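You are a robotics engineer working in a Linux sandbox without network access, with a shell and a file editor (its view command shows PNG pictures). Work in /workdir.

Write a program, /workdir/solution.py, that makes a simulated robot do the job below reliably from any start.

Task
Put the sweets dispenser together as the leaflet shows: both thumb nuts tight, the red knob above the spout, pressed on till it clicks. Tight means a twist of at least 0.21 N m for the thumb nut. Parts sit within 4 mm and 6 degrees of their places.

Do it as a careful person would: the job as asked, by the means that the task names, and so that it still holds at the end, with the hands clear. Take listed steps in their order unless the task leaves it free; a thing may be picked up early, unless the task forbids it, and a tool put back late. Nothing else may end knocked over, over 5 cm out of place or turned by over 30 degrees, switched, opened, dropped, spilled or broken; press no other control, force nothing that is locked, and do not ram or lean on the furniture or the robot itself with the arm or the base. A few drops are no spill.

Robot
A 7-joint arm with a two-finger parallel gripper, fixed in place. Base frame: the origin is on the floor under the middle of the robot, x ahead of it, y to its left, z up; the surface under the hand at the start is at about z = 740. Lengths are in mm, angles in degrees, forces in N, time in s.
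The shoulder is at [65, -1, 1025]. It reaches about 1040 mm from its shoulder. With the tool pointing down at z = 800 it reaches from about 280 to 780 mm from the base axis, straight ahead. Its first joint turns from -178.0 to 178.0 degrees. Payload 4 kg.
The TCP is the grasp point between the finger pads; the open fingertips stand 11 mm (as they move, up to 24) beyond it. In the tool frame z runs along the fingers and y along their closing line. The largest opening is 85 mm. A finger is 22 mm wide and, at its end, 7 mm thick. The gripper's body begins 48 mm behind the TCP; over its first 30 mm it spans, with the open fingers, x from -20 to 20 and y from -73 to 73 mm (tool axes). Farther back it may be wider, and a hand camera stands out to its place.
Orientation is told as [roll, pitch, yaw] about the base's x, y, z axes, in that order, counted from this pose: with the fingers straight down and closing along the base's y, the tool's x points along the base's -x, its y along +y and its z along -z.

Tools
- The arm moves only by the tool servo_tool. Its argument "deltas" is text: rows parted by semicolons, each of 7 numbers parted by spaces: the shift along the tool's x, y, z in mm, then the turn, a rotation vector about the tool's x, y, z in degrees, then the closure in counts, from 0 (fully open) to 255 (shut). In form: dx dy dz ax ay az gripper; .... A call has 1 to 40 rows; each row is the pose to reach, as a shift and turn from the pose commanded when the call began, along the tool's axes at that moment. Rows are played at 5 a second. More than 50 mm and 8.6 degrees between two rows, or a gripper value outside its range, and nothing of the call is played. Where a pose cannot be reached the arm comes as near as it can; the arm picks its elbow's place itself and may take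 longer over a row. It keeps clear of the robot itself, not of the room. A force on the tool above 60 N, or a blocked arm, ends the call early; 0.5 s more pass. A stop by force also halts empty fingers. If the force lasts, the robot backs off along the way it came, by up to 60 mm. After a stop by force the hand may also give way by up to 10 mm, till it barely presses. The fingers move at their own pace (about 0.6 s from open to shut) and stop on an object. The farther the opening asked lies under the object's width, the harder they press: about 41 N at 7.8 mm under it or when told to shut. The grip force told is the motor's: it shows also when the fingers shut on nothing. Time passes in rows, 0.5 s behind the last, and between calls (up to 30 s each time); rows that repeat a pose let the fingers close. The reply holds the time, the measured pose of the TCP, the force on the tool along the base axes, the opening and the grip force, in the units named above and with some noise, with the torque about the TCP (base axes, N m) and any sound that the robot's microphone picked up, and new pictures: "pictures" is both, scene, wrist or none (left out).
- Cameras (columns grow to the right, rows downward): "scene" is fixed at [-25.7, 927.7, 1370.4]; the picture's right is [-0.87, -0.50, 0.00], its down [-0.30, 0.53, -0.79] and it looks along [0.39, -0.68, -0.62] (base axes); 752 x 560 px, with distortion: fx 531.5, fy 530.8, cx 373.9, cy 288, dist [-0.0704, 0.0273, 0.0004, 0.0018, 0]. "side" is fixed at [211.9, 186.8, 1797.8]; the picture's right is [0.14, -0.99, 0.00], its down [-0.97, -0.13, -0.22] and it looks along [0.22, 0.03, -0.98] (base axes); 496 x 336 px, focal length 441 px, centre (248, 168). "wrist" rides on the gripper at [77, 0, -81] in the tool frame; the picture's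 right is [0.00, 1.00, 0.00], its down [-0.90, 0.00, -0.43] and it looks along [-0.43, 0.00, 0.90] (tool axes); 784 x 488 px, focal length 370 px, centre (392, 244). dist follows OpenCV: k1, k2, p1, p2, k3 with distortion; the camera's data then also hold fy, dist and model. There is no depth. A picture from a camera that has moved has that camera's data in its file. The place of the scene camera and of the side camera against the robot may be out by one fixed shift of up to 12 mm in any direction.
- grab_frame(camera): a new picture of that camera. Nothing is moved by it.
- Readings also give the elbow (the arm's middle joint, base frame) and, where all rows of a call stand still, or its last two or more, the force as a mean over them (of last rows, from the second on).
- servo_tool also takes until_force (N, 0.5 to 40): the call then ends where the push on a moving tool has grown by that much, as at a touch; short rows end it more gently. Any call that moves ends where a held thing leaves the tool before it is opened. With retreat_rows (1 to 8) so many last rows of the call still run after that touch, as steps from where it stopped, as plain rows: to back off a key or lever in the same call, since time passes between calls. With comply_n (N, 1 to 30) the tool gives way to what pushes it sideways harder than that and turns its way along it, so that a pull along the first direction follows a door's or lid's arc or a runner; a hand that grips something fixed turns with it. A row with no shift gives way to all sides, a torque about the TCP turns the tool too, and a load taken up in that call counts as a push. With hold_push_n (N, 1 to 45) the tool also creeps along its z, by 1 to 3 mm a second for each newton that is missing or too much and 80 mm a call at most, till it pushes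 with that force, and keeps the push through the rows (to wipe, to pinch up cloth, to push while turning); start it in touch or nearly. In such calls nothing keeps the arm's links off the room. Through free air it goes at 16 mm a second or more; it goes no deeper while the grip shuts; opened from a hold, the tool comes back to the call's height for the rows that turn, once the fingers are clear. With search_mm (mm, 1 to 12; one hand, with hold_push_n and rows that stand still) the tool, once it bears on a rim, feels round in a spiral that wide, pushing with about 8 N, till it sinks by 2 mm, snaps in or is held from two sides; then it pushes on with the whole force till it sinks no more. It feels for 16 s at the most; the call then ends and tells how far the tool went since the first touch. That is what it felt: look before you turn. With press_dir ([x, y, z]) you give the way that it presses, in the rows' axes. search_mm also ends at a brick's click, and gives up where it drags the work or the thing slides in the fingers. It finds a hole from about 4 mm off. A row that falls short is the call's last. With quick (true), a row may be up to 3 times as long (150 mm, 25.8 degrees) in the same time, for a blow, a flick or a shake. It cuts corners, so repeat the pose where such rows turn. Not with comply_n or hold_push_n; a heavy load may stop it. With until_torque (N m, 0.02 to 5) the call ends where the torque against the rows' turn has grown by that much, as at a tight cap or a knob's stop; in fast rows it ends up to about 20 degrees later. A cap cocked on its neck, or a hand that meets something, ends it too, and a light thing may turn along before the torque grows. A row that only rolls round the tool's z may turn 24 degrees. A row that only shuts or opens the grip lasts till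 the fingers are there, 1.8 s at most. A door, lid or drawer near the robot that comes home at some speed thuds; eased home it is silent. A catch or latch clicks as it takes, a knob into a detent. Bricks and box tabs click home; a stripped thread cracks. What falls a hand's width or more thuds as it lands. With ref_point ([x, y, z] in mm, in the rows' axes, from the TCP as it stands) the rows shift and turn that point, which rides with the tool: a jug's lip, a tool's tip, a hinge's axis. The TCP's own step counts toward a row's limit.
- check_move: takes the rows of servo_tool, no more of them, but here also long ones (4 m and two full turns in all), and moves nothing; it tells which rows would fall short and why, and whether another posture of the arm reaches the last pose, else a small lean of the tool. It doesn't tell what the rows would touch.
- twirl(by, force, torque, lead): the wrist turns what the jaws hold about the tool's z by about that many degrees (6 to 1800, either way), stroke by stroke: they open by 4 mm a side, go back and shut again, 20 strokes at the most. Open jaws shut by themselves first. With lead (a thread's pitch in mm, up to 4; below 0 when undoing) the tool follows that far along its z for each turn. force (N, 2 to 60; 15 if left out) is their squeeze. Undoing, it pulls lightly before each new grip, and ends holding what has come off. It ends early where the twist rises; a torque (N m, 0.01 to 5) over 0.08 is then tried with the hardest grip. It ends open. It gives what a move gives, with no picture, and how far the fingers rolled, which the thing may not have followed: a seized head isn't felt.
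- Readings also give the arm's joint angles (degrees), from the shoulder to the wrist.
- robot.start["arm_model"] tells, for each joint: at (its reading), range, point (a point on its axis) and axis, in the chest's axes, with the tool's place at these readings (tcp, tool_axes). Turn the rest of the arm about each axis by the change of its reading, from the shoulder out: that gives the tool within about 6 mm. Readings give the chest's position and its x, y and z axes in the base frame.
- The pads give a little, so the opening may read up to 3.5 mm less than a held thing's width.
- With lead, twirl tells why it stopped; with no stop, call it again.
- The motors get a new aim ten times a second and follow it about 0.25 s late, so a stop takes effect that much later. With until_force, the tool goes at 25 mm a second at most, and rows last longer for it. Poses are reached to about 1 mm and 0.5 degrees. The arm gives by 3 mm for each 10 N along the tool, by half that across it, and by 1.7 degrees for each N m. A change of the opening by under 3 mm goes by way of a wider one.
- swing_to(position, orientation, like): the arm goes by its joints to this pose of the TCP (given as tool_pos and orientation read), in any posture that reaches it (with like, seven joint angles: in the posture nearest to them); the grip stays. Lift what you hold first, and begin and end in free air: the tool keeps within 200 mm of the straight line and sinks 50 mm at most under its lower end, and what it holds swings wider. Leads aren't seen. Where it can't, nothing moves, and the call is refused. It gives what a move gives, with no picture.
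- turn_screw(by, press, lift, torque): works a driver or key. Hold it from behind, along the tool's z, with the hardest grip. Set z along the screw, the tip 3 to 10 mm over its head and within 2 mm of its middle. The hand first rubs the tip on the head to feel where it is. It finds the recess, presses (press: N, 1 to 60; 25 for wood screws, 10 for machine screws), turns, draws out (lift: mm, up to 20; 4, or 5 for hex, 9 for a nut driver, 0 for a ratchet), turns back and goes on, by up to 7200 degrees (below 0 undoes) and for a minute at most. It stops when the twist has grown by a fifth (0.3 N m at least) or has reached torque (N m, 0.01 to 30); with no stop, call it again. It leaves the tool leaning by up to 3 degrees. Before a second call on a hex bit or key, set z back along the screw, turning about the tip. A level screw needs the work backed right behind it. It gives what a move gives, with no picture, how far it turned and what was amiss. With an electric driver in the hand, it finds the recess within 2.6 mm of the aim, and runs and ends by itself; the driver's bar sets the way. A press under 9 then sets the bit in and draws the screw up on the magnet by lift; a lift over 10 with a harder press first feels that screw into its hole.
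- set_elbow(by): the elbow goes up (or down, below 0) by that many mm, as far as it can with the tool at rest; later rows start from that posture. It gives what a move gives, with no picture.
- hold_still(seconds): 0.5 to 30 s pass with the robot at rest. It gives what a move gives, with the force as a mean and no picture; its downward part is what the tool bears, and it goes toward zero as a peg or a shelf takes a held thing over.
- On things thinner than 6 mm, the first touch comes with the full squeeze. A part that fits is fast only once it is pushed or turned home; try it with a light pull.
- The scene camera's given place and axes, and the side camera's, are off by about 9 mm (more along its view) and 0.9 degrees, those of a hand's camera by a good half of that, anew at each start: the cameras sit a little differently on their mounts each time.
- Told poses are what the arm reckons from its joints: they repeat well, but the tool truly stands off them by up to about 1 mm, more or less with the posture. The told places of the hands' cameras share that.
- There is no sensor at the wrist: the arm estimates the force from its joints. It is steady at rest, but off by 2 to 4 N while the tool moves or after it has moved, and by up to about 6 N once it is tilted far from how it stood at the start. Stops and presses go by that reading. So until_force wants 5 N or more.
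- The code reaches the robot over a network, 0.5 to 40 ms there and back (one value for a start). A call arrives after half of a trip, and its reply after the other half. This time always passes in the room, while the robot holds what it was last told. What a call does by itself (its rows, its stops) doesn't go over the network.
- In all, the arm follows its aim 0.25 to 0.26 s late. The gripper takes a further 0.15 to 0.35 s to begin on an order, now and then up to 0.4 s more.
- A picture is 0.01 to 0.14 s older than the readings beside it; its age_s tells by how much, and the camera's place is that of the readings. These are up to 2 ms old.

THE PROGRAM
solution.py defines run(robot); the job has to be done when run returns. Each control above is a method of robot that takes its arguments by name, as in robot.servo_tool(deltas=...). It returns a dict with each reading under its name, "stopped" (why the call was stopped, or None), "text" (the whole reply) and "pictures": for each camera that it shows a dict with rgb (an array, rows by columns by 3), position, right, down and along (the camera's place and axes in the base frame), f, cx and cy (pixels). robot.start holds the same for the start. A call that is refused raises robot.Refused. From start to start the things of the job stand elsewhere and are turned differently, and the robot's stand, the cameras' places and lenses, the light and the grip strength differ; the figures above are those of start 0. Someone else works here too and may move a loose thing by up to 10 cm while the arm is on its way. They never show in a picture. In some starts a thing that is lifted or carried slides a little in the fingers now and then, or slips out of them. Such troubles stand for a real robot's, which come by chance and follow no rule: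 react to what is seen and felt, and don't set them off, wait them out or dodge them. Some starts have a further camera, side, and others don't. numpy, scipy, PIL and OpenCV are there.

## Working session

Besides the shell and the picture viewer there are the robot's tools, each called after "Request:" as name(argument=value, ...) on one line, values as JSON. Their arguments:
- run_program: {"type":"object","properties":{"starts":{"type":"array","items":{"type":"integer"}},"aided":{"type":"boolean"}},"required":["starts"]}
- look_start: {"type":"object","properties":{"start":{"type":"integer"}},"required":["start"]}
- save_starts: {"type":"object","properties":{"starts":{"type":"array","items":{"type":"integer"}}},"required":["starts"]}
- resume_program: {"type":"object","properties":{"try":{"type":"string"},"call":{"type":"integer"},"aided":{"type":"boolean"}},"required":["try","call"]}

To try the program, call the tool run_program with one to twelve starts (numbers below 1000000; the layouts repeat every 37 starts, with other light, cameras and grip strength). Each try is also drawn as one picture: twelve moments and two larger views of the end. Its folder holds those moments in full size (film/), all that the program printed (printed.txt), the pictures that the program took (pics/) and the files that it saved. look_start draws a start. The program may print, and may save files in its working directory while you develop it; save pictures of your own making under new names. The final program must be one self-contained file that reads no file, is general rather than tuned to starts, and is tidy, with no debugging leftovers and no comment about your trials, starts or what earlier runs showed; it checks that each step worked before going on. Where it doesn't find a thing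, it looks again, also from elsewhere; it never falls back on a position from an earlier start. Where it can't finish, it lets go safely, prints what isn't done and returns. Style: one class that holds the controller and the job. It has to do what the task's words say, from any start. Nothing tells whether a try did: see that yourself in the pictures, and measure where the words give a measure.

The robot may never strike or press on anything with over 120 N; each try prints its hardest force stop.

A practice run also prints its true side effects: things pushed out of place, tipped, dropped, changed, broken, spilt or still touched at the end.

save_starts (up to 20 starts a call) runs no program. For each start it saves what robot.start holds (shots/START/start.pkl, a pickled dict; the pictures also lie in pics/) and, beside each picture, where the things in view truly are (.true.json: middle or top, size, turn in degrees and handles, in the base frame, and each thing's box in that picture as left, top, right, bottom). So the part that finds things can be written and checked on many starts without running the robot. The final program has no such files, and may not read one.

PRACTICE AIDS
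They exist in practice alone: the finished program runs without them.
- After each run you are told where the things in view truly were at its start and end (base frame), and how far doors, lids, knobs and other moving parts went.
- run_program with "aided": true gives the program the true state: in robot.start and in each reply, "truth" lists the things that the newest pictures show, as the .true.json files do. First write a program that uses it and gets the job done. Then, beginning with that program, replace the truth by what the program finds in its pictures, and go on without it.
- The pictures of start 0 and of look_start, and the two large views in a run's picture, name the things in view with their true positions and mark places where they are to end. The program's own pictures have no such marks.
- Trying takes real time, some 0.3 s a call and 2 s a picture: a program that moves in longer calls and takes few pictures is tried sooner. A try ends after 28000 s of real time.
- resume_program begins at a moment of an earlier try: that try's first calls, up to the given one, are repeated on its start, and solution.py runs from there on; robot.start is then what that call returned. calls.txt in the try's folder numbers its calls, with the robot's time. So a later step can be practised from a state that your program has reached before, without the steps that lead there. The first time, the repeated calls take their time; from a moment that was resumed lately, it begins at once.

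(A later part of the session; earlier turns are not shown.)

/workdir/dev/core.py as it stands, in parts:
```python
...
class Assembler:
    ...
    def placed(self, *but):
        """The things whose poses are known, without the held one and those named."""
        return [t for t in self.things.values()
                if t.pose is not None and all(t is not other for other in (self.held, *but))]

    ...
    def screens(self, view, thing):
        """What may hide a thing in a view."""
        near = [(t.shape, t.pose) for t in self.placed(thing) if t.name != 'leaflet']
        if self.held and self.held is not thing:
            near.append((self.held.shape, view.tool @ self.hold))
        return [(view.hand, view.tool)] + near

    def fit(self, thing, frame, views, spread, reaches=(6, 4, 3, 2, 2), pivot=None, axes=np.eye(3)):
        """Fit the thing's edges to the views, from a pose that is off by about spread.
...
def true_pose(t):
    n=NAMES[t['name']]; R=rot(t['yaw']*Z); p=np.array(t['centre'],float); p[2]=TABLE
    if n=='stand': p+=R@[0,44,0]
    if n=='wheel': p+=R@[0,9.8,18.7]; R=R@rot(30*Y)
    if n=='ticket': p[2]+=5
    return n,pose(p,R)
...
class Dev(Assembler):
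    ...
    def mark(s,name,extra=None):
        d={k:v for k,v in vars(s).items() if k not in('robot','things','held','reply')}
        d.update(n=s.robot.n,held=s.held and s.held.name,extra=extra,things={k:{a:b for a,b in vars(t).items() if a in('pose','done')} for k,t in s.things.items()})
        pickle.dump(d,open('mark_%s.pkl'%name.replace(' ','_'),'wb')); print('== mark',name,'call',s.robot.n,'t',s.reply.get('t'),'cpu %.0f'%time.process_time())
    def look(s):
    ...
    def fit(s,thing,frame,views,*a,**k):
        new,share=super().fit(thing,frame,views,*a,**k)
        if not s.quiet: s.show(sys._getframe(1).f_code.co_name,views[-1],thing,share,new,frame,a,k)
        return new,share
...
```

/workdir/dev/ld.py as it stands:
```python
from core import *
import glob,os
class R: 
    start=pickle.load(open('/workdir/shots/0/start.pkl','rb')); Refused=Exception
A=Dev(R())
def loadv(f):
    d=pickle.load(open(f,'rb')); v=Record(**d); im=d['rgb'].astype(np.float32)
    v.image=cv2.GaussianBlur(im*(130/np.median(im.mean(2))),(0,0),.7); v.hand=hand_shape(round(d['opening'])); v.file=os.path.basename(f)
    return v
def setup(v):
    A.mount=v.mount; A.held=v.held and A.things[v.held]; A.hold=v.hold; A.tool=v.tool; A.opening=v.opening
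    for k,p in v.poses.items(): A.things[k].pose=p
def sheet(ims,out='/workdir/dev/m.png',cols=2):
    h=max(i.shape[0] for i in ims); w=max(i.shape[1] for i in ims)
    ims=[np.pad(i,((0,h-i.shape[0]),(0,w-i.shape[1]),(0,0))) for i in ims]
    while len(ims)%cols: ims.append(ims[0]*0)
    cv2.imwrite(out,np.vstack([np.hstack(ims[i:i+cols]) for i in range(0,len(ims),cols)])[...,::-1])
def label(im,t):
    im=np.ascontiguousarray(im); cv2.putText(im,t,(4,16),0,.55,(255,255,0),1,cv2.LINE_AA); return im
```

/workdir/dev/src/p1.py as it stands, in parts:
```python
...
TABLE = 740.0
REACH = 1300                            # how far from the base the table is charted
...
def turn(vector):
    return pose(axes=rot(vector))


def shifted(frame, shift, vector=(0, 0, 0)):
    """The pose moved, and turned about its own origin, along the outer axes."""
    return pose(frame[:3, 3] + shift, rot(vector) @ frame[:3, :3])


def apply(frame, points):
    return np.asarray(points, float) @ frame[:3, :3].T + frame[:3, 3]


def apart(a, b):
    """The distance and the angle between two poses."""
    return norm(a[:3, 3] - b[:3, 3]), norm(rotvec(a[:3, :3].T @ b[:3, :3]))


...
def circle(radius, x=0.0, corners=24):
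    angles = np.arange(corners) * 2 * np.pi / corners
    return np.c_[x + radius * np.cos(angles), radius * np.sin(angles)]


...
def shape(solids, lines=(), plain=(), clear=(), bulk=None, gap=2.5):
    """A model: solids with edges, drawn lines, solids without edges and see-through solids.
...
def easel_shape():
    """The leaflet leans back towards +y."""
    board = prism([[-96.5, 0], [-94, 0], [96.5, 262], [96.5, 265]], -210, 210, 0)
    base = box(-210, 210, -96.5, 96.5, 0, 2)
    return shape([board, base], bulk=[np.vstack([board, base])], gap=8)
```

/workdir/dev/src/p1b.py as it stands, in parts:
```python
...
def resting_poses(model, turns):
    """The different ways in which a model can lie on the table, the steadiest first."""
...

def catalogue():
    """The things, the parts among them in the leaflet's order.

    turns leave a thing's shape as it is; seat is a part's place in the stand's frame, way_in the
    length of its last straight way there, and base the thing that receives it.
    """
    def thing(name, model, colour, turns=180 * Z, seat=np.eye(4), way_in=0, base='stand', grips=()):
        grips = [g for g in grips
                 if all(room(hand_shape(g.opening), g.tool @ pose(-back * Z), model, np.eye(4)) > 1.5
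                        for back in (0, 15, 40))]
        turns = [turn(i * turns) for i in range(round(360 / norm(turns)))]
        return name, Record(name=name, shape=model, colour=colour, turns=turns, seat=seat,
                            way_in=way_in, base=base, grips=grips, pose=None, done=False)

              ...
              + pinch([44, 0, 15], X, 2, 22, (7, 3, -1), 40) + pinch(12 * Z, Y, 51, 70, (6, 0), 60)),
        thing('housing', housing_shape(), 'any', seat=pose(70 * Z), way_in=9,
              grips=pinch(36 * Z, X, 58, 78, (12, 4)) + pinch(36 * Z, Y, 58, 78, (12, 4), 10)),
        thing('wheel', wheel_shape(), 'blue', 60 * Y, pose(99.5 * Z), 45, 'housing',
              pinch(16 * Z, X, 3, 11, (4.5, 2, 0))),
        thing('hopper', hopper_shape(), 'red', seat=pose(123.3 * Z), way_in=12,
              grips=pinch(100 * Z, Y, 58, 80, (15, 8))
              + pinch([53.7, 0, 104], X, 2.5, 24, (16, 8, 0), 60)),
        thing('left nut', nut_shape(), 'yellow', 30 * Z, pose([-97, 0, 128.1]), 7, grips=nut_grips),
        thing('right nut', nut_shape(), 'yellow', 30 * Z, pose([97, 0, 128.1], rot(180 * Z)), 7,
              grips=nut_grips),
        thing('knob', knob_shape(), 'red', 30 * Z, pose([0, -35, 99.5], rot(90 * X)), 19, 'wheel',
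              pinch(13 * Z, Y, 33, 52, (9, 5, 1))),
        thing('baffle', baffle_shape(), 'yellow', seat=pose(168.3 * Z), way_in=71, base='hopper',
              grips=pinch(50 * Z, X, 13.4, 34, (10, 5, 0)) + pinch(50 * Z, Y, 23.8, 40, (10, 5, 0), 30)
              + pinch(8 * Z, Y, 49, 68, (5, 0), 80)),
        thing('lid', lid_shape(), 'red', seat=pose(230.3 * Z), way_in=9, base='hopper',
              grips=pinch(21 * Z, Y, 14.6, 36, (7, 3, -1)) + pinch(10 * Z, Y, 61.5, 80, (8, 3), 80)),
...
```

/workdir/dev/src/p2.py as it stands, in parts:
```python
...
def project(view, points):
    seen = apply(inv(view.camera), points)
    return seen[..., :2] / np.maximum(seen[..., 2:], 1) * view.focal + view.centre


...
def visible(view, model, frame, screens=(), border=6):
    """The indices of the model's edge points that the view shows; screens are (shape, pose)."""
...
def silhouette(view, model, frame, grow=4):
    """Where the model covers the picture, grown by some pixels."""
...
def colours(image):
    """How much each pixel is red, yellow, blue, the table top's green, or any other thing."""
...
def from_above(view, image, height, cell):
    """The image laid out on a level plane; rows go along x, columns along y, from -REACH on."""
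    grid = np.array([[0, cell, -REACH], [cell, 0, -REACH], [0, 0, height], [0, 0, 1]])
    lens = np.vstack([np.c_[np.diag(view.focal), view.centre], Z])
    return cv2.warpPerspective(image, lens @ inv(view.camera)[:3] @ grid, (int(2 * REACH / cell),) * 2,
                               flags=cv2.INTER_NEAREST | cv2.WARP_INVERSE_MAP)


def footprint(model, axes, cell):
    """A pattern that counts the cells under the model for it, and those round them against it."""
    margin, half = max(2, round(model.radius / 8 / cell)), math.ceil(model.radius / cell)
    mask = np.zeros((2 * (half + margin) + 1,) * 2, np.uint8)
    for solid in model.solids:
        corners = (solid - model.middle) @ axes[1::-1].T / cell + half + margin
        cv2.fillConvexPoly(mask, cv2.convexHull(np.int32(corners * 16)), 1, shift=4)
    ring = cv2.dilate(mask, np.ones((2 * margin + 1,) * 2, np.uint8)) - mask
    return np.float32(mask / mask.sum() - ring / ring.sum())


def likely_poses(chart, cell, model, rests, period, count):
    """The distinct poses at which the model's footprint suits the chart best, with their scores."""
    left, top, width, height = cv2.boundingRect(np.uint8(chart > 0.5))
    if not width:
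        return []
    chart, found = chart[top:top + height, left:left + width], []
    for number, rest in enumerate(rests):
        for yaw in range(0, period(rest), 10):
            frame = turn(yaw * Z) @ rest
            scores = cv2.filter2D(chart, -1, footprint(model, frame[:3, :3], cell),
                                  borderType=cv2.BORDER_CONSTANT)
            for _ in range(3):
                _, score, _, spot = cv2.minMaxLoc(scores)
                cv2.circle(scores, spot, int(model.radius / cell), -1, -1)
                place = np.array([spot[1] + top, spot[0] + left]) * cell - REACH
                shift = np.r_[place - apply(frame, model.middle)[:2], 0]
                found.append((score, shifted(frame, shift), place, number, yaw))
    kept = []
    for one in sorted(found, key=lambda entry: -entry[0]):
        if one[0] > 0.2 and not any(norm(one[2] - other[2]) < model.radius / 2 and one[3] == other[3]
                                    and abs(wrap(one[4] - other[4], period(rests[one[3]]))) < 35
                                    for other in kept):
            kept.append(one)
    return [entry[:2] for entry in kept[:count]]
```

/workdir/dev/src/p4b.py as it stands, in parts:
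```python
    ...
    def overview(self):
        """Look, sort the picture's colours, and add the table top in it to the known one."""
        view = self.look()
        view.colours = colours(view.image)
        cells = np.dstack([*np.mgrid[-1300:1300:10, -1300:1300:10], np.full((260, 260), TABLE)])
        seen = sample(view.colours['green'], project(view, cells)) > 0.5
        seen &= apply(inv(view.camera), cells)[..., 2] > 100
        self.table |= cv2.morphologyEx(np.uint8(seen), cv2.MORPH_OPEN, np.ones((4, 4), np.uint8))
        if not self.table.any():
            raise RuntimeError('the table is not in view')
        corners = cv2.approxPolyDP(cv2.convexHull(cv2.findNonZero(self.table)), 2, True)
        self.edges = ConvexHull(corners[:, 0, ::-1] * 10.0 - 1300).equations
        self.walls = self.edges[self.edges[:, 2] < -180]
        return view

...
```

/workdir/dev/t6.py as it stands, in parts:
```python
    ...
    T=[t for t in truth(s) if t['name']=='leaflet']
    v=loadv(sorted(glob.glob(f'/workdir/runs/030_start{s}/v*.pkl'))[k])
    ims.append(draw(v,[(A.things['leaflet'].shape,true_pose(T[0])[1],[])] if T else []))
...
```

```bash
cd /workdir/dev; python3 - <<'E'
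s=open('src/p2.py').read()
a=s.index("def likely_poses(")
s=s[:a]+'''def likely_poses(chart, cell, thing, rests, count):
    """The distinct poses at which the thing's footprint suits the chart best, with their scores."""
    left, top, width, height = cv2.boundingRect(np.uint8(chart > 0.2))
    model, chart, found = thing.shape, chart[top:top + height, left:left + width], []
    for rest, yaw in product(rests if width else [], range(0, 360, 10)):
        frame = turn(yaw * Z) @ rest
        scores = cv2.filter2D(chart, -1, footprint(model, frame[:3, :3], cell),
                              borderType=cv2.BORDER_CONSTANT)
        for _ in range(3):
            _, score, _, spot = cv2.minMaxLoc(scores)
            cv2.circle(scores, spot, int(model.radius / cell), -1, -1)
            place = np.array([spot[1] + top, spot[0] + left]) * cell - REACH
            found.append((score, shifted(frame, np.r_[place - apply(frame, model.middle)[:2], 0])))
    kept = []
    for score, frame in sorted(found, key=lambda entry: -entry[0]):
        if score < 0.2 or len(kept) == count:
            break
        if not any(shift < model.radius / 2 and angle < 35
                   for shift, angle in (mismatch(thing, frame, other) for _, other in kept)):
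            kept.append((score, frame))
    return kept
'''
open('src/p2.py','w').write(s)
s=open('src/p1b.py').read()
s=s.replace('''def catalogue():''','''def mismatch(thing, a, b):
    """The distance and the angle between two poses of a thing, as far as its shape tells."""
    middle = pose(thing.shape.middle)
    return min((apart(a @ spin @ middle, b @ middle) for spin in thing.turns), key=lambda gap: gap[1])


def catalogue():''')
s=s.replace('''        return name, Record(name=name, shape=model, colour=colour, turns=turns, seat=seat,
                            way_in=way_in, base=base, grips=grips, pose=None, done=False)''','''        rests = resting_poses(model, turns)
        usual = rests[0] if name == 'wheel' else pose(TABLE * Z)
        return name, Record(name=name, shape=model, colour=colour, turns=turns, seat=seat,
                            way_in=way_in, base=base, grips=grips, rests=rests, usual=usual,
                            pose=None, done=False)''')
open('src/p1b.py','w').write(s)
s=open('src/p4b.py').read()
a=s.index("        cells = np.dstack"); b=s.index("        if not self.table.any")
s=s[:a]+"""        seen = np.uint8(from_above(view, view.colours['green'], TABLE, 10))
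        self.table |= cv2.morphologyEx(seen, cv2.MORPH_OPEN, np.ones((3, 3), np.uint8))
"""+s[b:]
s=s.replace("* 10.0 - 1300","* 10.0 - REACH")
s+='''
    def chart(self, thing, views, cell):
        """A map of the places on the table that have the thing's colour in every view of them."""
        least = math.inf
        for view in views:
            view.camera = view.told @ self.mount
            values = view.colours[thing.colour] + 1
            for other in self.placed(thing):
                values[silhouette(view, other.shape, other.pose, 2)] = 0
            values[silhouette(view, view.hand, view.tool, 10)] = 0
            values = from_above(view, values, TABLE + 8, cell)
            least = np.minimum(least, np.where(values > 0, values - 1, 9))
        within = np.zeros(least.shape, np.uint8)
        corners = (cv2.convexHull(cv2.findNonZero(self.table)) * 10 / cell).astype(np.int32)
        return np.float32(np.where(least > 1, 0.3, least) * cv2.fillConvexPoly(within, corners, 1))

    def find(self, thing, views, rests, count=5):
        """Search the views for a thing that lies in one of the ways; True if it is found."""
        cell, results = max(2.5, thing.shape.radius / 25), []
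        for score, frame in likely_poses(self.chart(thing, views, cell), cell, thing, rests, count):
            near = sorted(views, key=lambda view: -len(visible(view, thing.shape, frame,
                                                               self.screens(view, thing)))
                          / apart(view.camera, frame)[0])[:3]
            frame, share = self.fit(thing, frame, near, [10, 10, 0, 0, 0, 8], (12, 8, 6, 4, 3, 2, 2))
            results.append((share + score / 2, share, frame, score))
        self.results = results
        merit, share, frame, _ = max(results, key=lambda result: result[0], default=(0, 0, None, 0))
        if merit > 0.7:
            thing.pose = frame
        return merit > 0.7
'''
open('src/p4b.py','w').write(s)
E
python3 build.py; cat > t7.py <<'E'
from ld import *
A.quiet=True
for s in map(int,sys.argv[1:]):
    V=[loadv(f) for f in sorted(glob.glob(f'/workdir/runs/030_start{s}/v*.pkl'))]
    for t in A.things.values(): t.pose=None
    A.table*=0; A.mount=np.eye(4)
    for v in V: A.look=lambda: v; A.overview()
    T=[true_pose(t) for v in V for t in v.truth]; t0=time.process_time()
    print('start',s)
    for n in ('leaflet','stand','hopper','lid','baffle','wheel','knob','left nut','right nut','dish','housing','rest'):
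        th=A.things[n]; ok=A.find(th,V,[th.usual])
        def err(f): return min([mismatch(th,f,P) for k,P in T if k in n],default=(-1,-1))
        print('  %-9s %d'%(n,ok),' | '.join('%.2f %.2f e%3.0f %3.0f'%(sh,sc,*err(f)) for m,sh,f,sc in sorted(A.results,key=lambda r:-r[0])[:4]))
        if n=='stand':
            th.pose,sh=A.fit(th,th.pose,V,[8,8,1.5,.1,.1,3,6,6,10,.7,.7,.7],(8,6,4,3,3,2,2)); print('    cal %.2f'%sh,A.mount[:3,3].round(1),np.round(err(th.pose),1))
    print('  cpu %.0f'%(time.process_time()-t0))
E
OMP_NUM_THREADS=1 python3 t7.py 2 5 > o1.txt & OMP_NUM_THREADS=1 python3 t7.py 13 22 > o2.txt; wait; cat o1.txt o2.txt
```

```text
start 2
  leaflet   1 0.71 0.75 e -1  -1 | 0.55 0.75 e -1  -1 | 0.19 0.43 e -1  -1 | 0.16 0.46 e -1  -1
  stand     1 0.64 0.83 e  2   0 | 0.31 0.83 e  1 180 | 0.14 0.53 e  9 136 | 0.13 0.53 e  8  45
    cal 0.87 [ 3.3  0.9 -3. ] [2.7 0.1]
  hopper    1 0.82 0.54 e  3   0 | 0.20 0.26 e532  75 | 0.18 0.28 e496  23 | 0.15 0.29 e629   4
  lid       1 0.93 0.95 e  1   0 | 0.23 0.46 e  2  35 | 0.27 0.37 e 35  90 | 0.21 0.46 e  3  36
  baffle    1 0.86 0.82 e  1   0 | 0.36 0.64 e  1  53 | 0.33 0.62 e  2  57
  wheel     1 0.82 0.62 e  2   1 | 0.73 0.63 e 15 180 | 0.42 0.55 e  6  21 | 0.32 0.54 e 12  92
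  knob      1 0.91 0.88 e  1   7
  left nut  1 0.89 0.64 e  1   1 | 0.85 0.23 e  1  12
  right nut 0 
  dish      1 0.75 0.79 e  3   0 | 0.26 0.56 e119   8 | 0.24 0.57 e501  74 | 0.20 0.49 e490  34
  housing   0 0.29 0.28 e 23   3 | 0.26 0.26 e 24  90 | 0.21 0.25 e445  54 | 0.19 0.27 e448  36
  rest      1 0.84 0.75 e  1   0 | 0.38 0.61 e458  56 | 0.34 0.43 e453  27 | 0.30 0.44 e444  34
  cpu 9
start 5
  leaflet   1 0.51 0.75 e -1  -1 | 0.46 0.75 e -1  -1 | 0.28 0.53 e -1  -1 | 0.18 0.53 e -1  -1
  stand     1 0.48 0.88 e  5   1 | 0.21 0.88 e  1 177 | 0.16 0.59 e  4 142 | 0.17 0.56 e 30  93
    cal 0.86 [-0.7 -2.1  7.6] [3.3 0.1]
  hopper    1 0.86 0.53 e  2   0 | 0.17 0.29 e138   0 | 0.14 0.29 e640  12 | 0.12 0.31 e699  90
  lid       1 0.92 0.92 e  2   1 | 0.22 0.45 e  2  32 | 0.21 0.45 e  3  41 | 0.21 0.35 e 34  89
  baffle    1 0.95 0.88 e  3   0 | 0.32 0.63 e  3  54 | 0.30 0.62 e  3  52
  wheel     1 0.83 0.48 e  2   0 | 0.72 0.49 e 16 180 | 0.39 0.46 e 19 162 | 0.33 0.46 e 11  89
  knob      1 0.97 0.85 e  3  15
  left nut  1 1.00 0.83 e  2   8 | 0.99 0.20 e  2   8 | 0.93 0.27 e  3  14 | 0.47 0.23 e  9   2
  right nut 1 0.93 0.27 e  3  14
  dish      1 0.84 0.84 e  3   0 | 0.34 0.59 e570   3 | 0.34 0.48 e  4  34 | 0.28 0.49 e199  15
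  housing   0 0.23 0.25 e 32  41 | 0.23 0.24 e361  34 | 0.21 0.23 e349  55 | 0.05 0.23 e562  52
  rest      1 0.73 0.65 e -1  -1 | 0.36 0.48 e -1  -1 | 0.33 0.50 e -1  -1 | 0.28 0.49 e -1  -1
  cpu 9
start 13
  leaflet   1 0.94 0.57 e -1  -1 | 0.89 0.57 e -1  -1 | 0.23 0.45 e -1  -1 | 0.17 0.41 e -1  -1
  stand     1 0.60 0.85 e  6   1 | 0.24 0.85 e 11 178 | 0.18 0.59 e  8 142 | 0.17 0.59 e  5  35
    cal 0.84 [0.9 2.4 5. ] [4.1 0.1]
  hopper    1 0.80 0.64 e  2   0 | 0.20 0.50 e139   7 | 0.18 0.29 e134   3 | 0.17 0.30 e203  45
  lid       1 0.72 0.91 e  4   0 | 0.26 0.44 e  4  40 | 0.26 0.45 e  6  35 | 0.20 0.34 e 32  90
  baffle    1 0.72 0.91 e  4   0 | 0.33 0.62 e  6  52 | 0.30 0.62 e  2  51
  wheel     1 0.82 0.71 e  1   1 | 0.69 0.70 e 16 179 | 0.58 0.59 e  3   5 | 0.32 0.61 e 14  88
  knob      1 0.62 0.80 e  3   3
  left nut  1 0.72 0.77 e  1  12 | 0.70 0.78 e  1  15 | 0.73 0.27 e  1   6
  right nut 1 0.70 0.78 e  1  15 | 0.56 0.21 e  2   4
  dish      1 0.76 0.74 e  3   1 | 0.53 0.50 e  1  15 | 0.36 0.62 e152   6 | 0.31 0.46 e 12  41
  housing   0 0.35 0.25 e480  43 | 0.31 0.24 e479  50 | 0.23 0.30 e 20   8 | 0.19 0.30 e 32  84
  rest      1 0.71 0.50 e  5   0 | 0.35 0.42 e  1  42 | 0.32 0.43 e 23  65 | 0.29 0.43 e 18  89
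  cpu 9
start 22
  leaflet   1 0.70 0.71 e  6   0 | 0.52 0.71 e  8 180 | 0.26 0.44 e 65 142 | 0.24 0.46 e390 168
  stand     1 0.56 0.88 e  2   2 | 0.34 0.88 e  1 180 | 0.21 0.57 e  7  38 | 0.19 0.57 e 10 141
    cal 0.92 [ 3.6 -0.6  2.6] [1.2 0.1]
  hopper    1 0.97 0.49 e  1   0 | 0.23 0.27 e136   1 | 0.17 0.35 e375  10 | 0.15 0.26 e233  13
  lid       1 0.94 0.89 e  1   0 | 0.26 0.48 e  4  34 | 0.28 0.44 e  1  42 | 0.27 0.37 e 37  88
  baffle    1 0.98 0.86 e  0   0 | 0.39 0.62 e  0  52 | 0.35 0.62 e  1  55 | 0.20 0.22 e449  83
  wheel     1 0.90 0.59 e  0   0 | 0.84 0.54 e  1   2 | 0.78 0.59 e 17 180 | 0.37 0.54 e 15  89
  knob      1 0.97 0.89 e  1   4
  left nut  1 0.97 0.85 e  0   7 | 0.96 0.85 e  1   3 | 0.96 0.26 e  0   1 | 0.60 0.24 e 11   8
  right nut 1 0.96 0.85 e  1   3 | 0.95 0.23 e  1   4
  dish      1 0.90 0.85 e  1   0 | 0.37 0.69 e131  16 | 0.42 0.47 e  2  26 | 0.38 0.47 e  6  32
  housing   0 0.08 0.27 e859  38 | 0.06 0.26 e835  49 | 0.05 0.26 e322  42 | 0.05 0.27 e861  50
  rest      1 0.87 0.48 e  0   0 | 0.37 0.44 e 22  69 | 0.37 0.42 e 17  89 | 0.31 0.39 e 26  73
  cpu 9
```

```bash
cd /workdir/dev; python3 - <<'E'
s=open('src/p1.py').read()
s=s.replace("return shape([board, base], bulk=","return shape([board], plain=[base], bulk=")
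open('src/p1.py','w').write(s)
s=open('src/p2.py').read()
s=s.replace("""    ring = cv2.dilate(mask, np.ones((2 * margin""","""    mask = cv2.morphologyEx(mask, cv2.MORPH_CLOSE, np.ones((3, 3), np.uint8))
    cv2.fillPoly(mask, cv2.findContours(mask, cv2.RETR_EXTERNAL, cv2.CHAIN_APPROX_SIMPLE)[0], 1)
    ring = cv2.dilate(mask, np.ones((2 * margin""")
open('src/p2.py','w').write(s)
s=open('src/p4b.py').read()
a=s.index("    def chart("); b=s.index("    def find(")
s=s[:a]+'''    def chart(self, thing, views, cell):
        """A map of the places that no view shows as bare table, and some in the thing's colour."""
        covered, coloured, count = 1, 0, 0
        for view in views:
            view.camera = view.told @ self.mount
            hides = [silhouette(view, t.shape, t.pose, 2) for t in self.placed(thing)]
            shown = ~np.any([silhouette(view, view.hand, view.tool, 10), *hides], 0)
            layers = np.dstack([1 - view.colours['any'], view.colours[thing.colour], shown])
            layers = from_above(view, layers * shown[..., None], TABLE + 8, cell)
            covered = np.minimum(covered, 1 - layers[..., 0])
            coloured, count = coloured + layers[..., 1], count + layers[..., 2]
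        values = covered * np.minimum(1, 2 * coloured / np.maximum(count, 1)) + 0.3 * (count == 0)
        corners = (cv2.convexHull(cv2.findNonZero(self.table)) * 10 / cell).astype(np.int32)
        return np.float32(values * cv2.fillConvexPoly(np.zeros(values.shape, np.uint8), corners, 1))

'''+s[b:]
open('src/p4b.py','w').write(s)
E
python3 build.py; sed -i "s/\[:4\]/[:3]/" t7.py; OMP_NUM_THREADS=1 python3 t7.py 2 5 10 11 13 16 > o1.txt & OMP_NUM_THREADS=1 python3 t7.py 20 22 27 33 34 35 > o2.txt; wait; grep -hE "start|leaflet|housing|nut| 0 +[0-9]|rest" o1.txt o2.txt | cut -c1-80; cat m8.py; cat m7.py | head -60
```

```text
start 2
  leaflet   1 0.74 0.75 e -1  -1 | 0.31 0.75 e -1  -1 | 0.19 0.46 e -1  -1
  baffle    1 0.86 0.79 e  1   0 | 0.36 0.63 e  0  53 | 0.33 0.62 e  2  57
  knob      1 0.91 0.72 e  0  14
  left nut  1 0.92 0.89 e  2   7 | 0.86 0.89 e  1  12 | 0.69 0.22 e  2   2
  right nut 1 0.86 0.89 e  1  12 | 0.85 0.22 e  2  12 | 0.82 0.23 e  1  12
  housing   1 0.77 0.68 e  1   0 | 0.71 0.68 e  1  90 | 0.29 0.59 e  5  33
  rest      1 0.84 0.81 e  1   0 | 0.36 0.46 e  5  27 | 0.30 0.48 e  2  40
start 5
  leaflet   1 0.56 0.75 e -1  -1 | 0.48 0.75 e -1  -1 | 0.14 0.53 e -1  -1
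  left nut  1 1.00 0.90 e  2   8 | 0.90 0.67 e  3   6 | 0.90 0.30 e  3   6
  right nut 1 0.90 0.67 e  3   6 | 0.90 0.30 e  3   6 | 0.74 0.26 e  4   6
  housing   0 0.33 0.62 e 12  24 | 0.30 0.62 e 12  66 | 0.21 0.56 e362  16
  rest      1 0.73 0.71 e -1  -1 | 0.32 0.57 e -1  -1 | 0.27 0.58 e -1  -1
start 10
  leaflet   0 0.41 0.42 e -1  -1 | 0.22 0.44 e -1  -1 | 0.22 0.40 e -1  -1
  left nut  1 0.71 0.71 e  9   7 | 0.45 0.41 e100   6 | 0.40 0.22 e 15   5
  right nut 0 0.45 0.41 e100   6
  housing   0 0.35 0.68 e304   0 | 0.29 0.67 e304  89 | 0.33 0.48 e159  11
  rest      1 0.62 0.74 e  7   0 | 0.47 0.66 e352  17 | 0.44 0.55 e309  35
start 11
  leaflet   1 0.80 0.81 e -1  -1 | 0.00 0.81 e -1  -1 | 0.13 0.46 e -1  -1
  knob      1 0.99 0.71 e  0  12
  left nut  1 0.97 0.86 e  1   7 | 0.92 0.90 e  1  11 | 0.68 0.47 e467  11
  right nut 1 0.92 0.90 e  1  11 | 0.93 0.22 e  1  10 | 0.68 0.47 e467  11
  housing   1 0.78 0.60 e  1   0 | 0.40 0.60 e  9  90 | 0.24 0.61 e189  58
  rest      1 0.89 0.61 e -1  -1 | 0.38 0.43 e -1  -1 | 0.36 0.47 e -1  -1
start 13
  leaflet   1 0.93 0.57 e -1  -1 | 0.28 0.45 e -1  -1 | 0.16 0.41 e -1  -1
  left nut  1 0.70 0.87 e  1  15 | 0.67 0.91 e  1  12 | 0.53 0.53 e102   7
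  right nut 1 0.67 0.91 e  1  12 | 0.53 0.53 e102   7 | 0.40 0.24 e 99   7
  housing   0 0.27 0.63 e651  33 | 0.26 0.63 e652  55 | 0.27 0.60 e658   7
  rest      1 0.70 0.57 e  5   0 | 0.41 0.47 e 10  19 | 0.34 0.45 e  3  46
start 16
  leaflet   1 0.58 0.57 e -1  -1 | 0.21 0.55 e -1  -1 | 0.15 0.55 e -1  -1
  left nut  1 1.00 0.93 e  2   2 | 0.91 0.83 e  2   9 | 0.53 0.36 e 70   2
  right nut 1 0.91 0.83 e  2   9 | 0.53 0.36 e 70   2 | 0.43 0.26 e  9   8
  housing   1 0.88 0.51 e  3   1 | 0.75 0.51 e  2  89 | 0.18 0.58 e482  49
  rest      1 0.82 0.82 e  1   0 | 0.35 0.46 e 11  30 | 0.34 0.47 e  3  33
start 20
  leaflet   1 0.61 0.75 e 15   1 | 0.25 0.75 e 11 177 | 0.34 0.44 e 31 138
  wheel     0 0.42 0.53 e  7   7 | 0.38 0.55 e 23 174 | 0.41 0.50 e  7   8
  left nut  1 0.87 0.57 e 16  13 | 0.57 0.31 e  7   9 | 0.39 0.44 e371  14
  right nut 0 0.39 0.44 e371  14 | 0.32 0.31 e  8   5
  housing   0 0.28 0.54 e405  56 | 0.27 0.56 e390  13 | 0.26 0.55 e401  35
  rest      1 0.65 0.65 e 12   3 | 0.40 0.59 e697  80 | 0.30 0.66 e755  73
start 22
  leaflet   1 0.56 0.71 e 10   0 | 0.30 0.71 e 12 180 | 0.20 0.46 e389 167
  baffle    1 0.98 0.86 e  0   0 | 0.39 0.62 e  0  52 | 0.36 0.63 e  1  54
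  wheel     1 0.90 0.74 e  0   0 | 0.78 0.75 e 17 180 | 0.47 0.62 e  9  33
  left nut  1 0.96 0.83 e  0   1 | 0.96 0.81 e  1   3 | 0.50 0.51 e186  15
  right nut 1 0.96 0.81 e  1   3 | 0.95 0.21 e  1   4 | 0.50 0.51 e186  15
  housing   0 0.27 0.56 e565  67 | 0.26 0.56 e568  30 | 0.27 0.55 e559  68
  rest      1 0.87 0.52 e  0   0 | 0.37 0.50 e 22  69 | 0.37 0.47 e 17  89
start 27
  leaflet   1 0.40 0.68 e -1  -1 | 0.31 0.68 e -1  -1 | 0.16 0.43 e -1  -1
  left nut  1 0.67 0.61 e  8   4 | 0.43 0.31 e420   0 | 0.37 0.39 e  7  14
  right nut 0 0.43 0.31 e420   0 | 0.37 0.39 e  7  14
  housing   1 0.70 0.60 e 12   1 | 0.67 0.60 e 12  88 | 0.55 0.59 e 15   7
  rest      1 0.71 0.60 e 14   1 | 0.37 0.49 e 15  23 | 0.25 0.46 e 20  89
start 33
  leaflet   1 0.76 0.84 e -1  -1 | 0.39 0.84 e -1  -1 | 0.20 0.36 e -1  -1
  left nut  1 0.95 0.86 e  5   8 | 0.70 0.83 e  3  14 | 0.58 0.43 e332  11
  right nut 1 0.70 0.83 e  3  14 | 0.58 0.43 e332  11 | 0.56 0.22 e  5  11
  housing   0 0.30 0.59 e636  21 | 0.30 0.59 e636  67 | 0.29 0.60 e631   9
  rest      1 0.79 0.63 e -1  -1 | 0.44 0.47 e -1  -1 | 0.40 0.47 e -1  -1
start 34
  leaflet   1 0.57 0.85 e -1  -1 | 0.26 0.85 e -1  -1 | 0.19 0.45 e -1  -1
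  left nut  1 0.97 0.91 e  1   3 | 0.97 0.90 e  2  13 | 0.45 0.26 e410  14
  right nut 1 0.97 0.90 e  2  13 | 0.97 0.24 e  2  13 | 0.45 0.26 e410  14
  housing   1 0.52 0.77 e  1   5 | 0.47 0.78 e  3  87 | 0.27 0.61 e 14  51
  rest      1 0.60 0.73 e  1   1 | 0.34 0.45 e  9  25 | 0.33 0.47 e  7  23
start 35
  leaflet   1 0.83 0.73 e -1  -1 | 0.25 0.73 e -1  -1 | 0.16 0.47 e -1  -1
  left nut  1 0.73 0.86 e  2   5 | 0.70 0.83 e  3   1 | 0.36 0.32 e277   5
  right nut 1 0.70 0.83 e  3   1 | 0.48 0.27 e  5  10 | 0.45 0.22 e  8   2
  housing   0 0.25 0.64 e659  24 | 0.22 0.65 e657  66 | 0.17 0.57 e654  30
  rest      1 0.61 0.70 e  1   1 | 0.32 0.49 e 20  68 | 0.28 0.52 e  4  34
def run(robot):
    a=Dev(robot,STATE); st=a.things['stand']; th=a.things['left nut']
    seat=st.pose@th.seat; a.held=None
    g=[g for g in th.grips if g.cost==0][0]
    def rep(tag,look=True):
        r=a.reply; T=[]
        if look: v=a.look(); T=[t for t in v.truth if t['name'] in('thumb nut','dispenser stand') and t['centre'][2]>800]; a.dump('n',v)
        print(tag,r['t'],(inv(st.pose)@a.tool)[:3,3].round(1),r['orientation'][2],r['gripper_width'],r['force'],r['ft_torque'][2],r.get('fingers rolled'),[(t['centre'],t['yaw']) for t in T])
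    base=pose(a.tool[:3,3],(seat@g.tool)[:3,:3]); ex=st.pose[:3,0]
    a.move(shifted(a.tool,4*Z))
    t=shifted(base,2.2*ex+2*Z,33*Z); a.move(t,exact=True)
    a.feel(shifted(t,-8*Z),6,0.6); rep('on')
    base=pose(a.tool[:3,3],base[:3,:3])
    shut,wide=round(255*(1-23/OPEN)),round(255*(1-33/OPEN))
    z=0
    def strokes(n,**o):
        nonlocal z
        P,C=[],[]
        for k in range(n):
            P.append(shifted(base,-z*Z,33*Z)); C.append(shut)
            for ang in (11,-11,-33):
                z=min(z+0.06,2); P.append(shifted(base,-z*Z,ang*Z)); C.append(shut)
            P.append(shifted(base,-z*Z,-33*Z)); C.append(wide)
            for ang in (-11,11,33): P.append(shifted(base,-z*Z,ang*Z)); C.append(wide)
        a.closure=wide; a.play(P,C,**o)
    for i in range(7):
        strokes(5); rep(i)
    a.mark('run down'); n=0
    for i in range(12):
        a.move(shifted(base,-z*Z,30*Z))
        a.note(a.robot.twirl(by=60,force=15,torque=.3,lead=1)); rep(i); n+=bool(a.reply['stopped'])
        if n==2: break
    for tq in (.45,.6,.8,1.1):
        a.move(shifted(base,-z*Z,25*Z))
        a.note(a.robot.twirl(by=50,force=15,torque=tq,lead=1)); rep(tq)
def run(robot):
    a=Dev(robot,STATE); st=a.things['stand']; th=a.things['left nut']
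    seat=st.pose@th.seat
    th.grips=[g for g in th.grips if g.cost==0][:1]
    def job():
        a.tight=-50
        plan=a.plan(th,[seat]); a.pick(th,plan); a.put(th,plan.goal)
    a.retry('left nut',job)
    a.mark('nut on'); a.held=None
    def rep(tag,look=True):
        r=a.reply; T=[t for t in a.look().truth if t['name']=='thumb nut' and t['centre'][2]>800] if look else []
        print(tag,r['t'],(inv(st.pose)@a.tool)[:3,3].round(1),r['orientation'],r['gripper_width'],r['force'],r['ft_torque'][2],r.get('fingers rolled'),r.get('strokes'),[(t['centre'],t['yaw'],t['tilt']) for t in T])
    rep('start'); base=pose(a.tool[:3,3],(seat@th.grips[0].tool)[:3,:3])
    a.note(a.robot.twirl(by=30,force=15,torque=.3,lead=1)); rep('30')
    for i in range(60):
        t=shifted(base,-min(3.5,i/6)*Z,30*Z); a.play(between(a.tool,t,40,8)+[t])
        a.note(a.robot.twirl(by=60,force=15,torque=.3,lead=1))
        if i%6==0 or a.reply['stopped']: rep(i)
        if a.reply['stopped']: break
    a.show('nut',a.look(),th,0)
```

```bash
cd /workdir/dev; grep -hE "start|stand|cal" o1.txt o2.txt | cut -c1-60 | paste - - - | cut -c1-130; cat > t8.py <<'E'
from ld import *
A.quiet=True; ims=[]
for s in map(int,sys.argv[1:]):
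    V=[loadv(f) for f in sorted(glob.glob(f'/workdir/runs/030_start{s}/v*.pkl'))]
    for t in A.things.values(): t.pose=None
    A.table*=0; A.mount=np.eye(4)
    for v in V: A.look=lambda: v; A.overview()
    for n in ('leaflet','stand'): A.find(A.things[n],V,[A.things[n].usual])
    c=A.chart(A.things['housing'],V,2.5); im=np.dstack([c*255]*3).astype(np.uint8)
    P=[P for k,P in [true_pose(t) for v in V for t in v.truth] if k=='housing'][0]
    cv2.circle(im,tuple(((P[1::-1,3]+REACH)/2.5).astype(int)),22,(255,0,0))
    ims.append(label(im[450:950,300:950][::-1,::-1],str(s)))
sheet(ims,cols=3)
E
OMP_NUM_THREADS=1 python3 t8.py 5 13 20 22 33 35
```

```text
start 2	  stand     1 0.64 0.83 e  2   0 | 0.31 0.83 e  1 180 | 0.14	    cal 0.87 [ 3.3  0.9 -3. ] [2.7 0.1]
start 5	  stand     1 0.48 0.88 e  5   1 | 0.21 0.88 e  1 177 | 0.16	    cal 0.86 [-0.7 -2.1  7.6] [3.3 0.1]
start 10	  stand     1 0.49 0.72 e -1  -1 | 0.40 0.58 e -1  -1 | 0.40	    cal 0.82 [-5.8  5.  11.8] [-1 -1]
start 11	  stand     1 0.80 0.87 e  1   0 | 0.27 0.87 e  7 177 | 0.16	    cal 0.90 [-0.7 -1.5  5.6] [0.6 0.1]
start 13	  stand     1 0.60 0.85 e  6   1 | 0.24 0.85 e 11 178 | 0.18	    cal 0.84 [0.9 2.4 5. ] [4.1 0.1]
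start 16	  stand     1 0.65 0.90 e  5   0 | 0.27 0.90 e  7 180 | 0.18	    cal 0.89 [-2.3  4.2 -1.6] [2.7 0.1]
start 20	  stand     1 0.59 0.87 e  9   0 | 0.29 0.87 e 11 179 | 0.21	    cal 0.70 [ 6.6  0.9 -2.7] [11.8  1.1]
start 22	  stand     1 0.56 0.88 e  2   2 | 0.34 0.88 e  1 180 | 0.21	    cal 0.92 [ 3.6 -0.6  2.6] [1.2 0.1]
start 27	  stand     1 0.45 0.84 e 11   1 | 0.23 0.84 e  7 178 | 0.15	    cal 0.70 [1.  4.6 1.9] [11.4  1.1]
start 33	  stand     1 0.56 0.84 e  6   0 | 0.27 0.84 e  7 180 | 0.18	    cal 0.79 [-0.6  2.3 -3.8] [3.1 0.1]
start 34	  stand     1 0.77 0.85 e  3   0 | 0.31 0.85 e  3 180 | 0.19	    cal 0.88 [-2.1 -3.3 -3.9] [2.1 0.2]
start 35	  stand     1 0.44 0.89 e  5   0 | 0.17 0.89 e  8 179 | 0.16	    cal 0.78 [-1.3  0.1  8. ] [3.1 0.3]
```

View /workdir/dev/m.png

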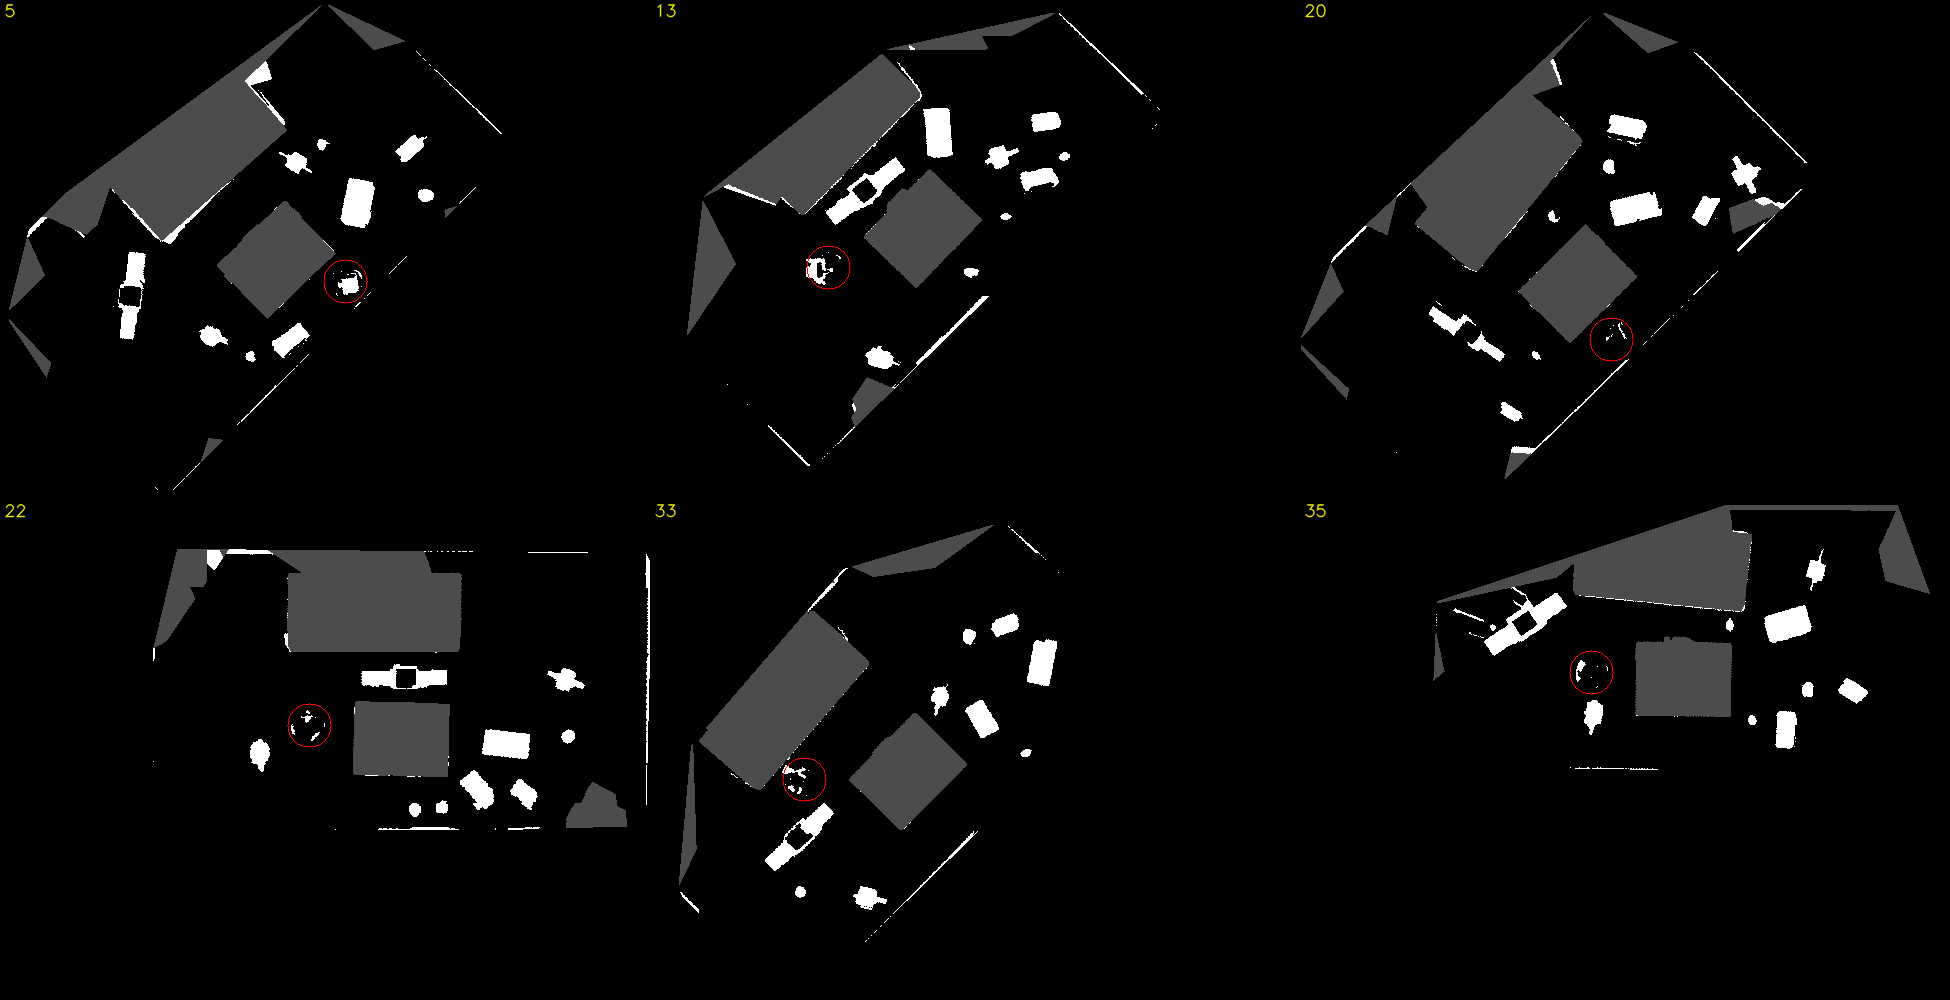

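```bash
cd /workdir/dev; cat > t9.py <<'E'
from ld import *
A.quiet=True; ims=[]
for s in (5,13,20,22,33,35):
    V=[loadv(f) for f in sorted(glob.glob(f'/workdir/runs/030_start{s}/v*.pkl'))]
    P=[P for k,P in [true_pose(t) for v in V for t in v.truth] if k=='housing'][0]
    n=0
    for v in V:
        u=project(v,apply(P,[0,0,25])).astype(int)
        if (u>50).all() and (u<[734,438]).all() and n<2:
            n+=1; c=colours(v.image); sl=np.s_[u[1]-50:u[1]+50,u[0]-50:u[0]+50]
            logs=np.log(v.image+25); t=logs[...,0]-logs[...,1]; t=(t-np.median(t[c['green']>0]))/.16
            for im in (v.image[sl],np.dstack([t[sl]*200+40]*3),np.dstack([c['any'][sl]*255]*3)):
                ims.append(cv2.resize(im.clip(0,255).astype(np.uint8),None,fx=2.5,fy=2.5))
sheet(ims,cols=6)
E
OMP_NUM_THREADS=1 python3 t9.py
```

```text
(no output)
```

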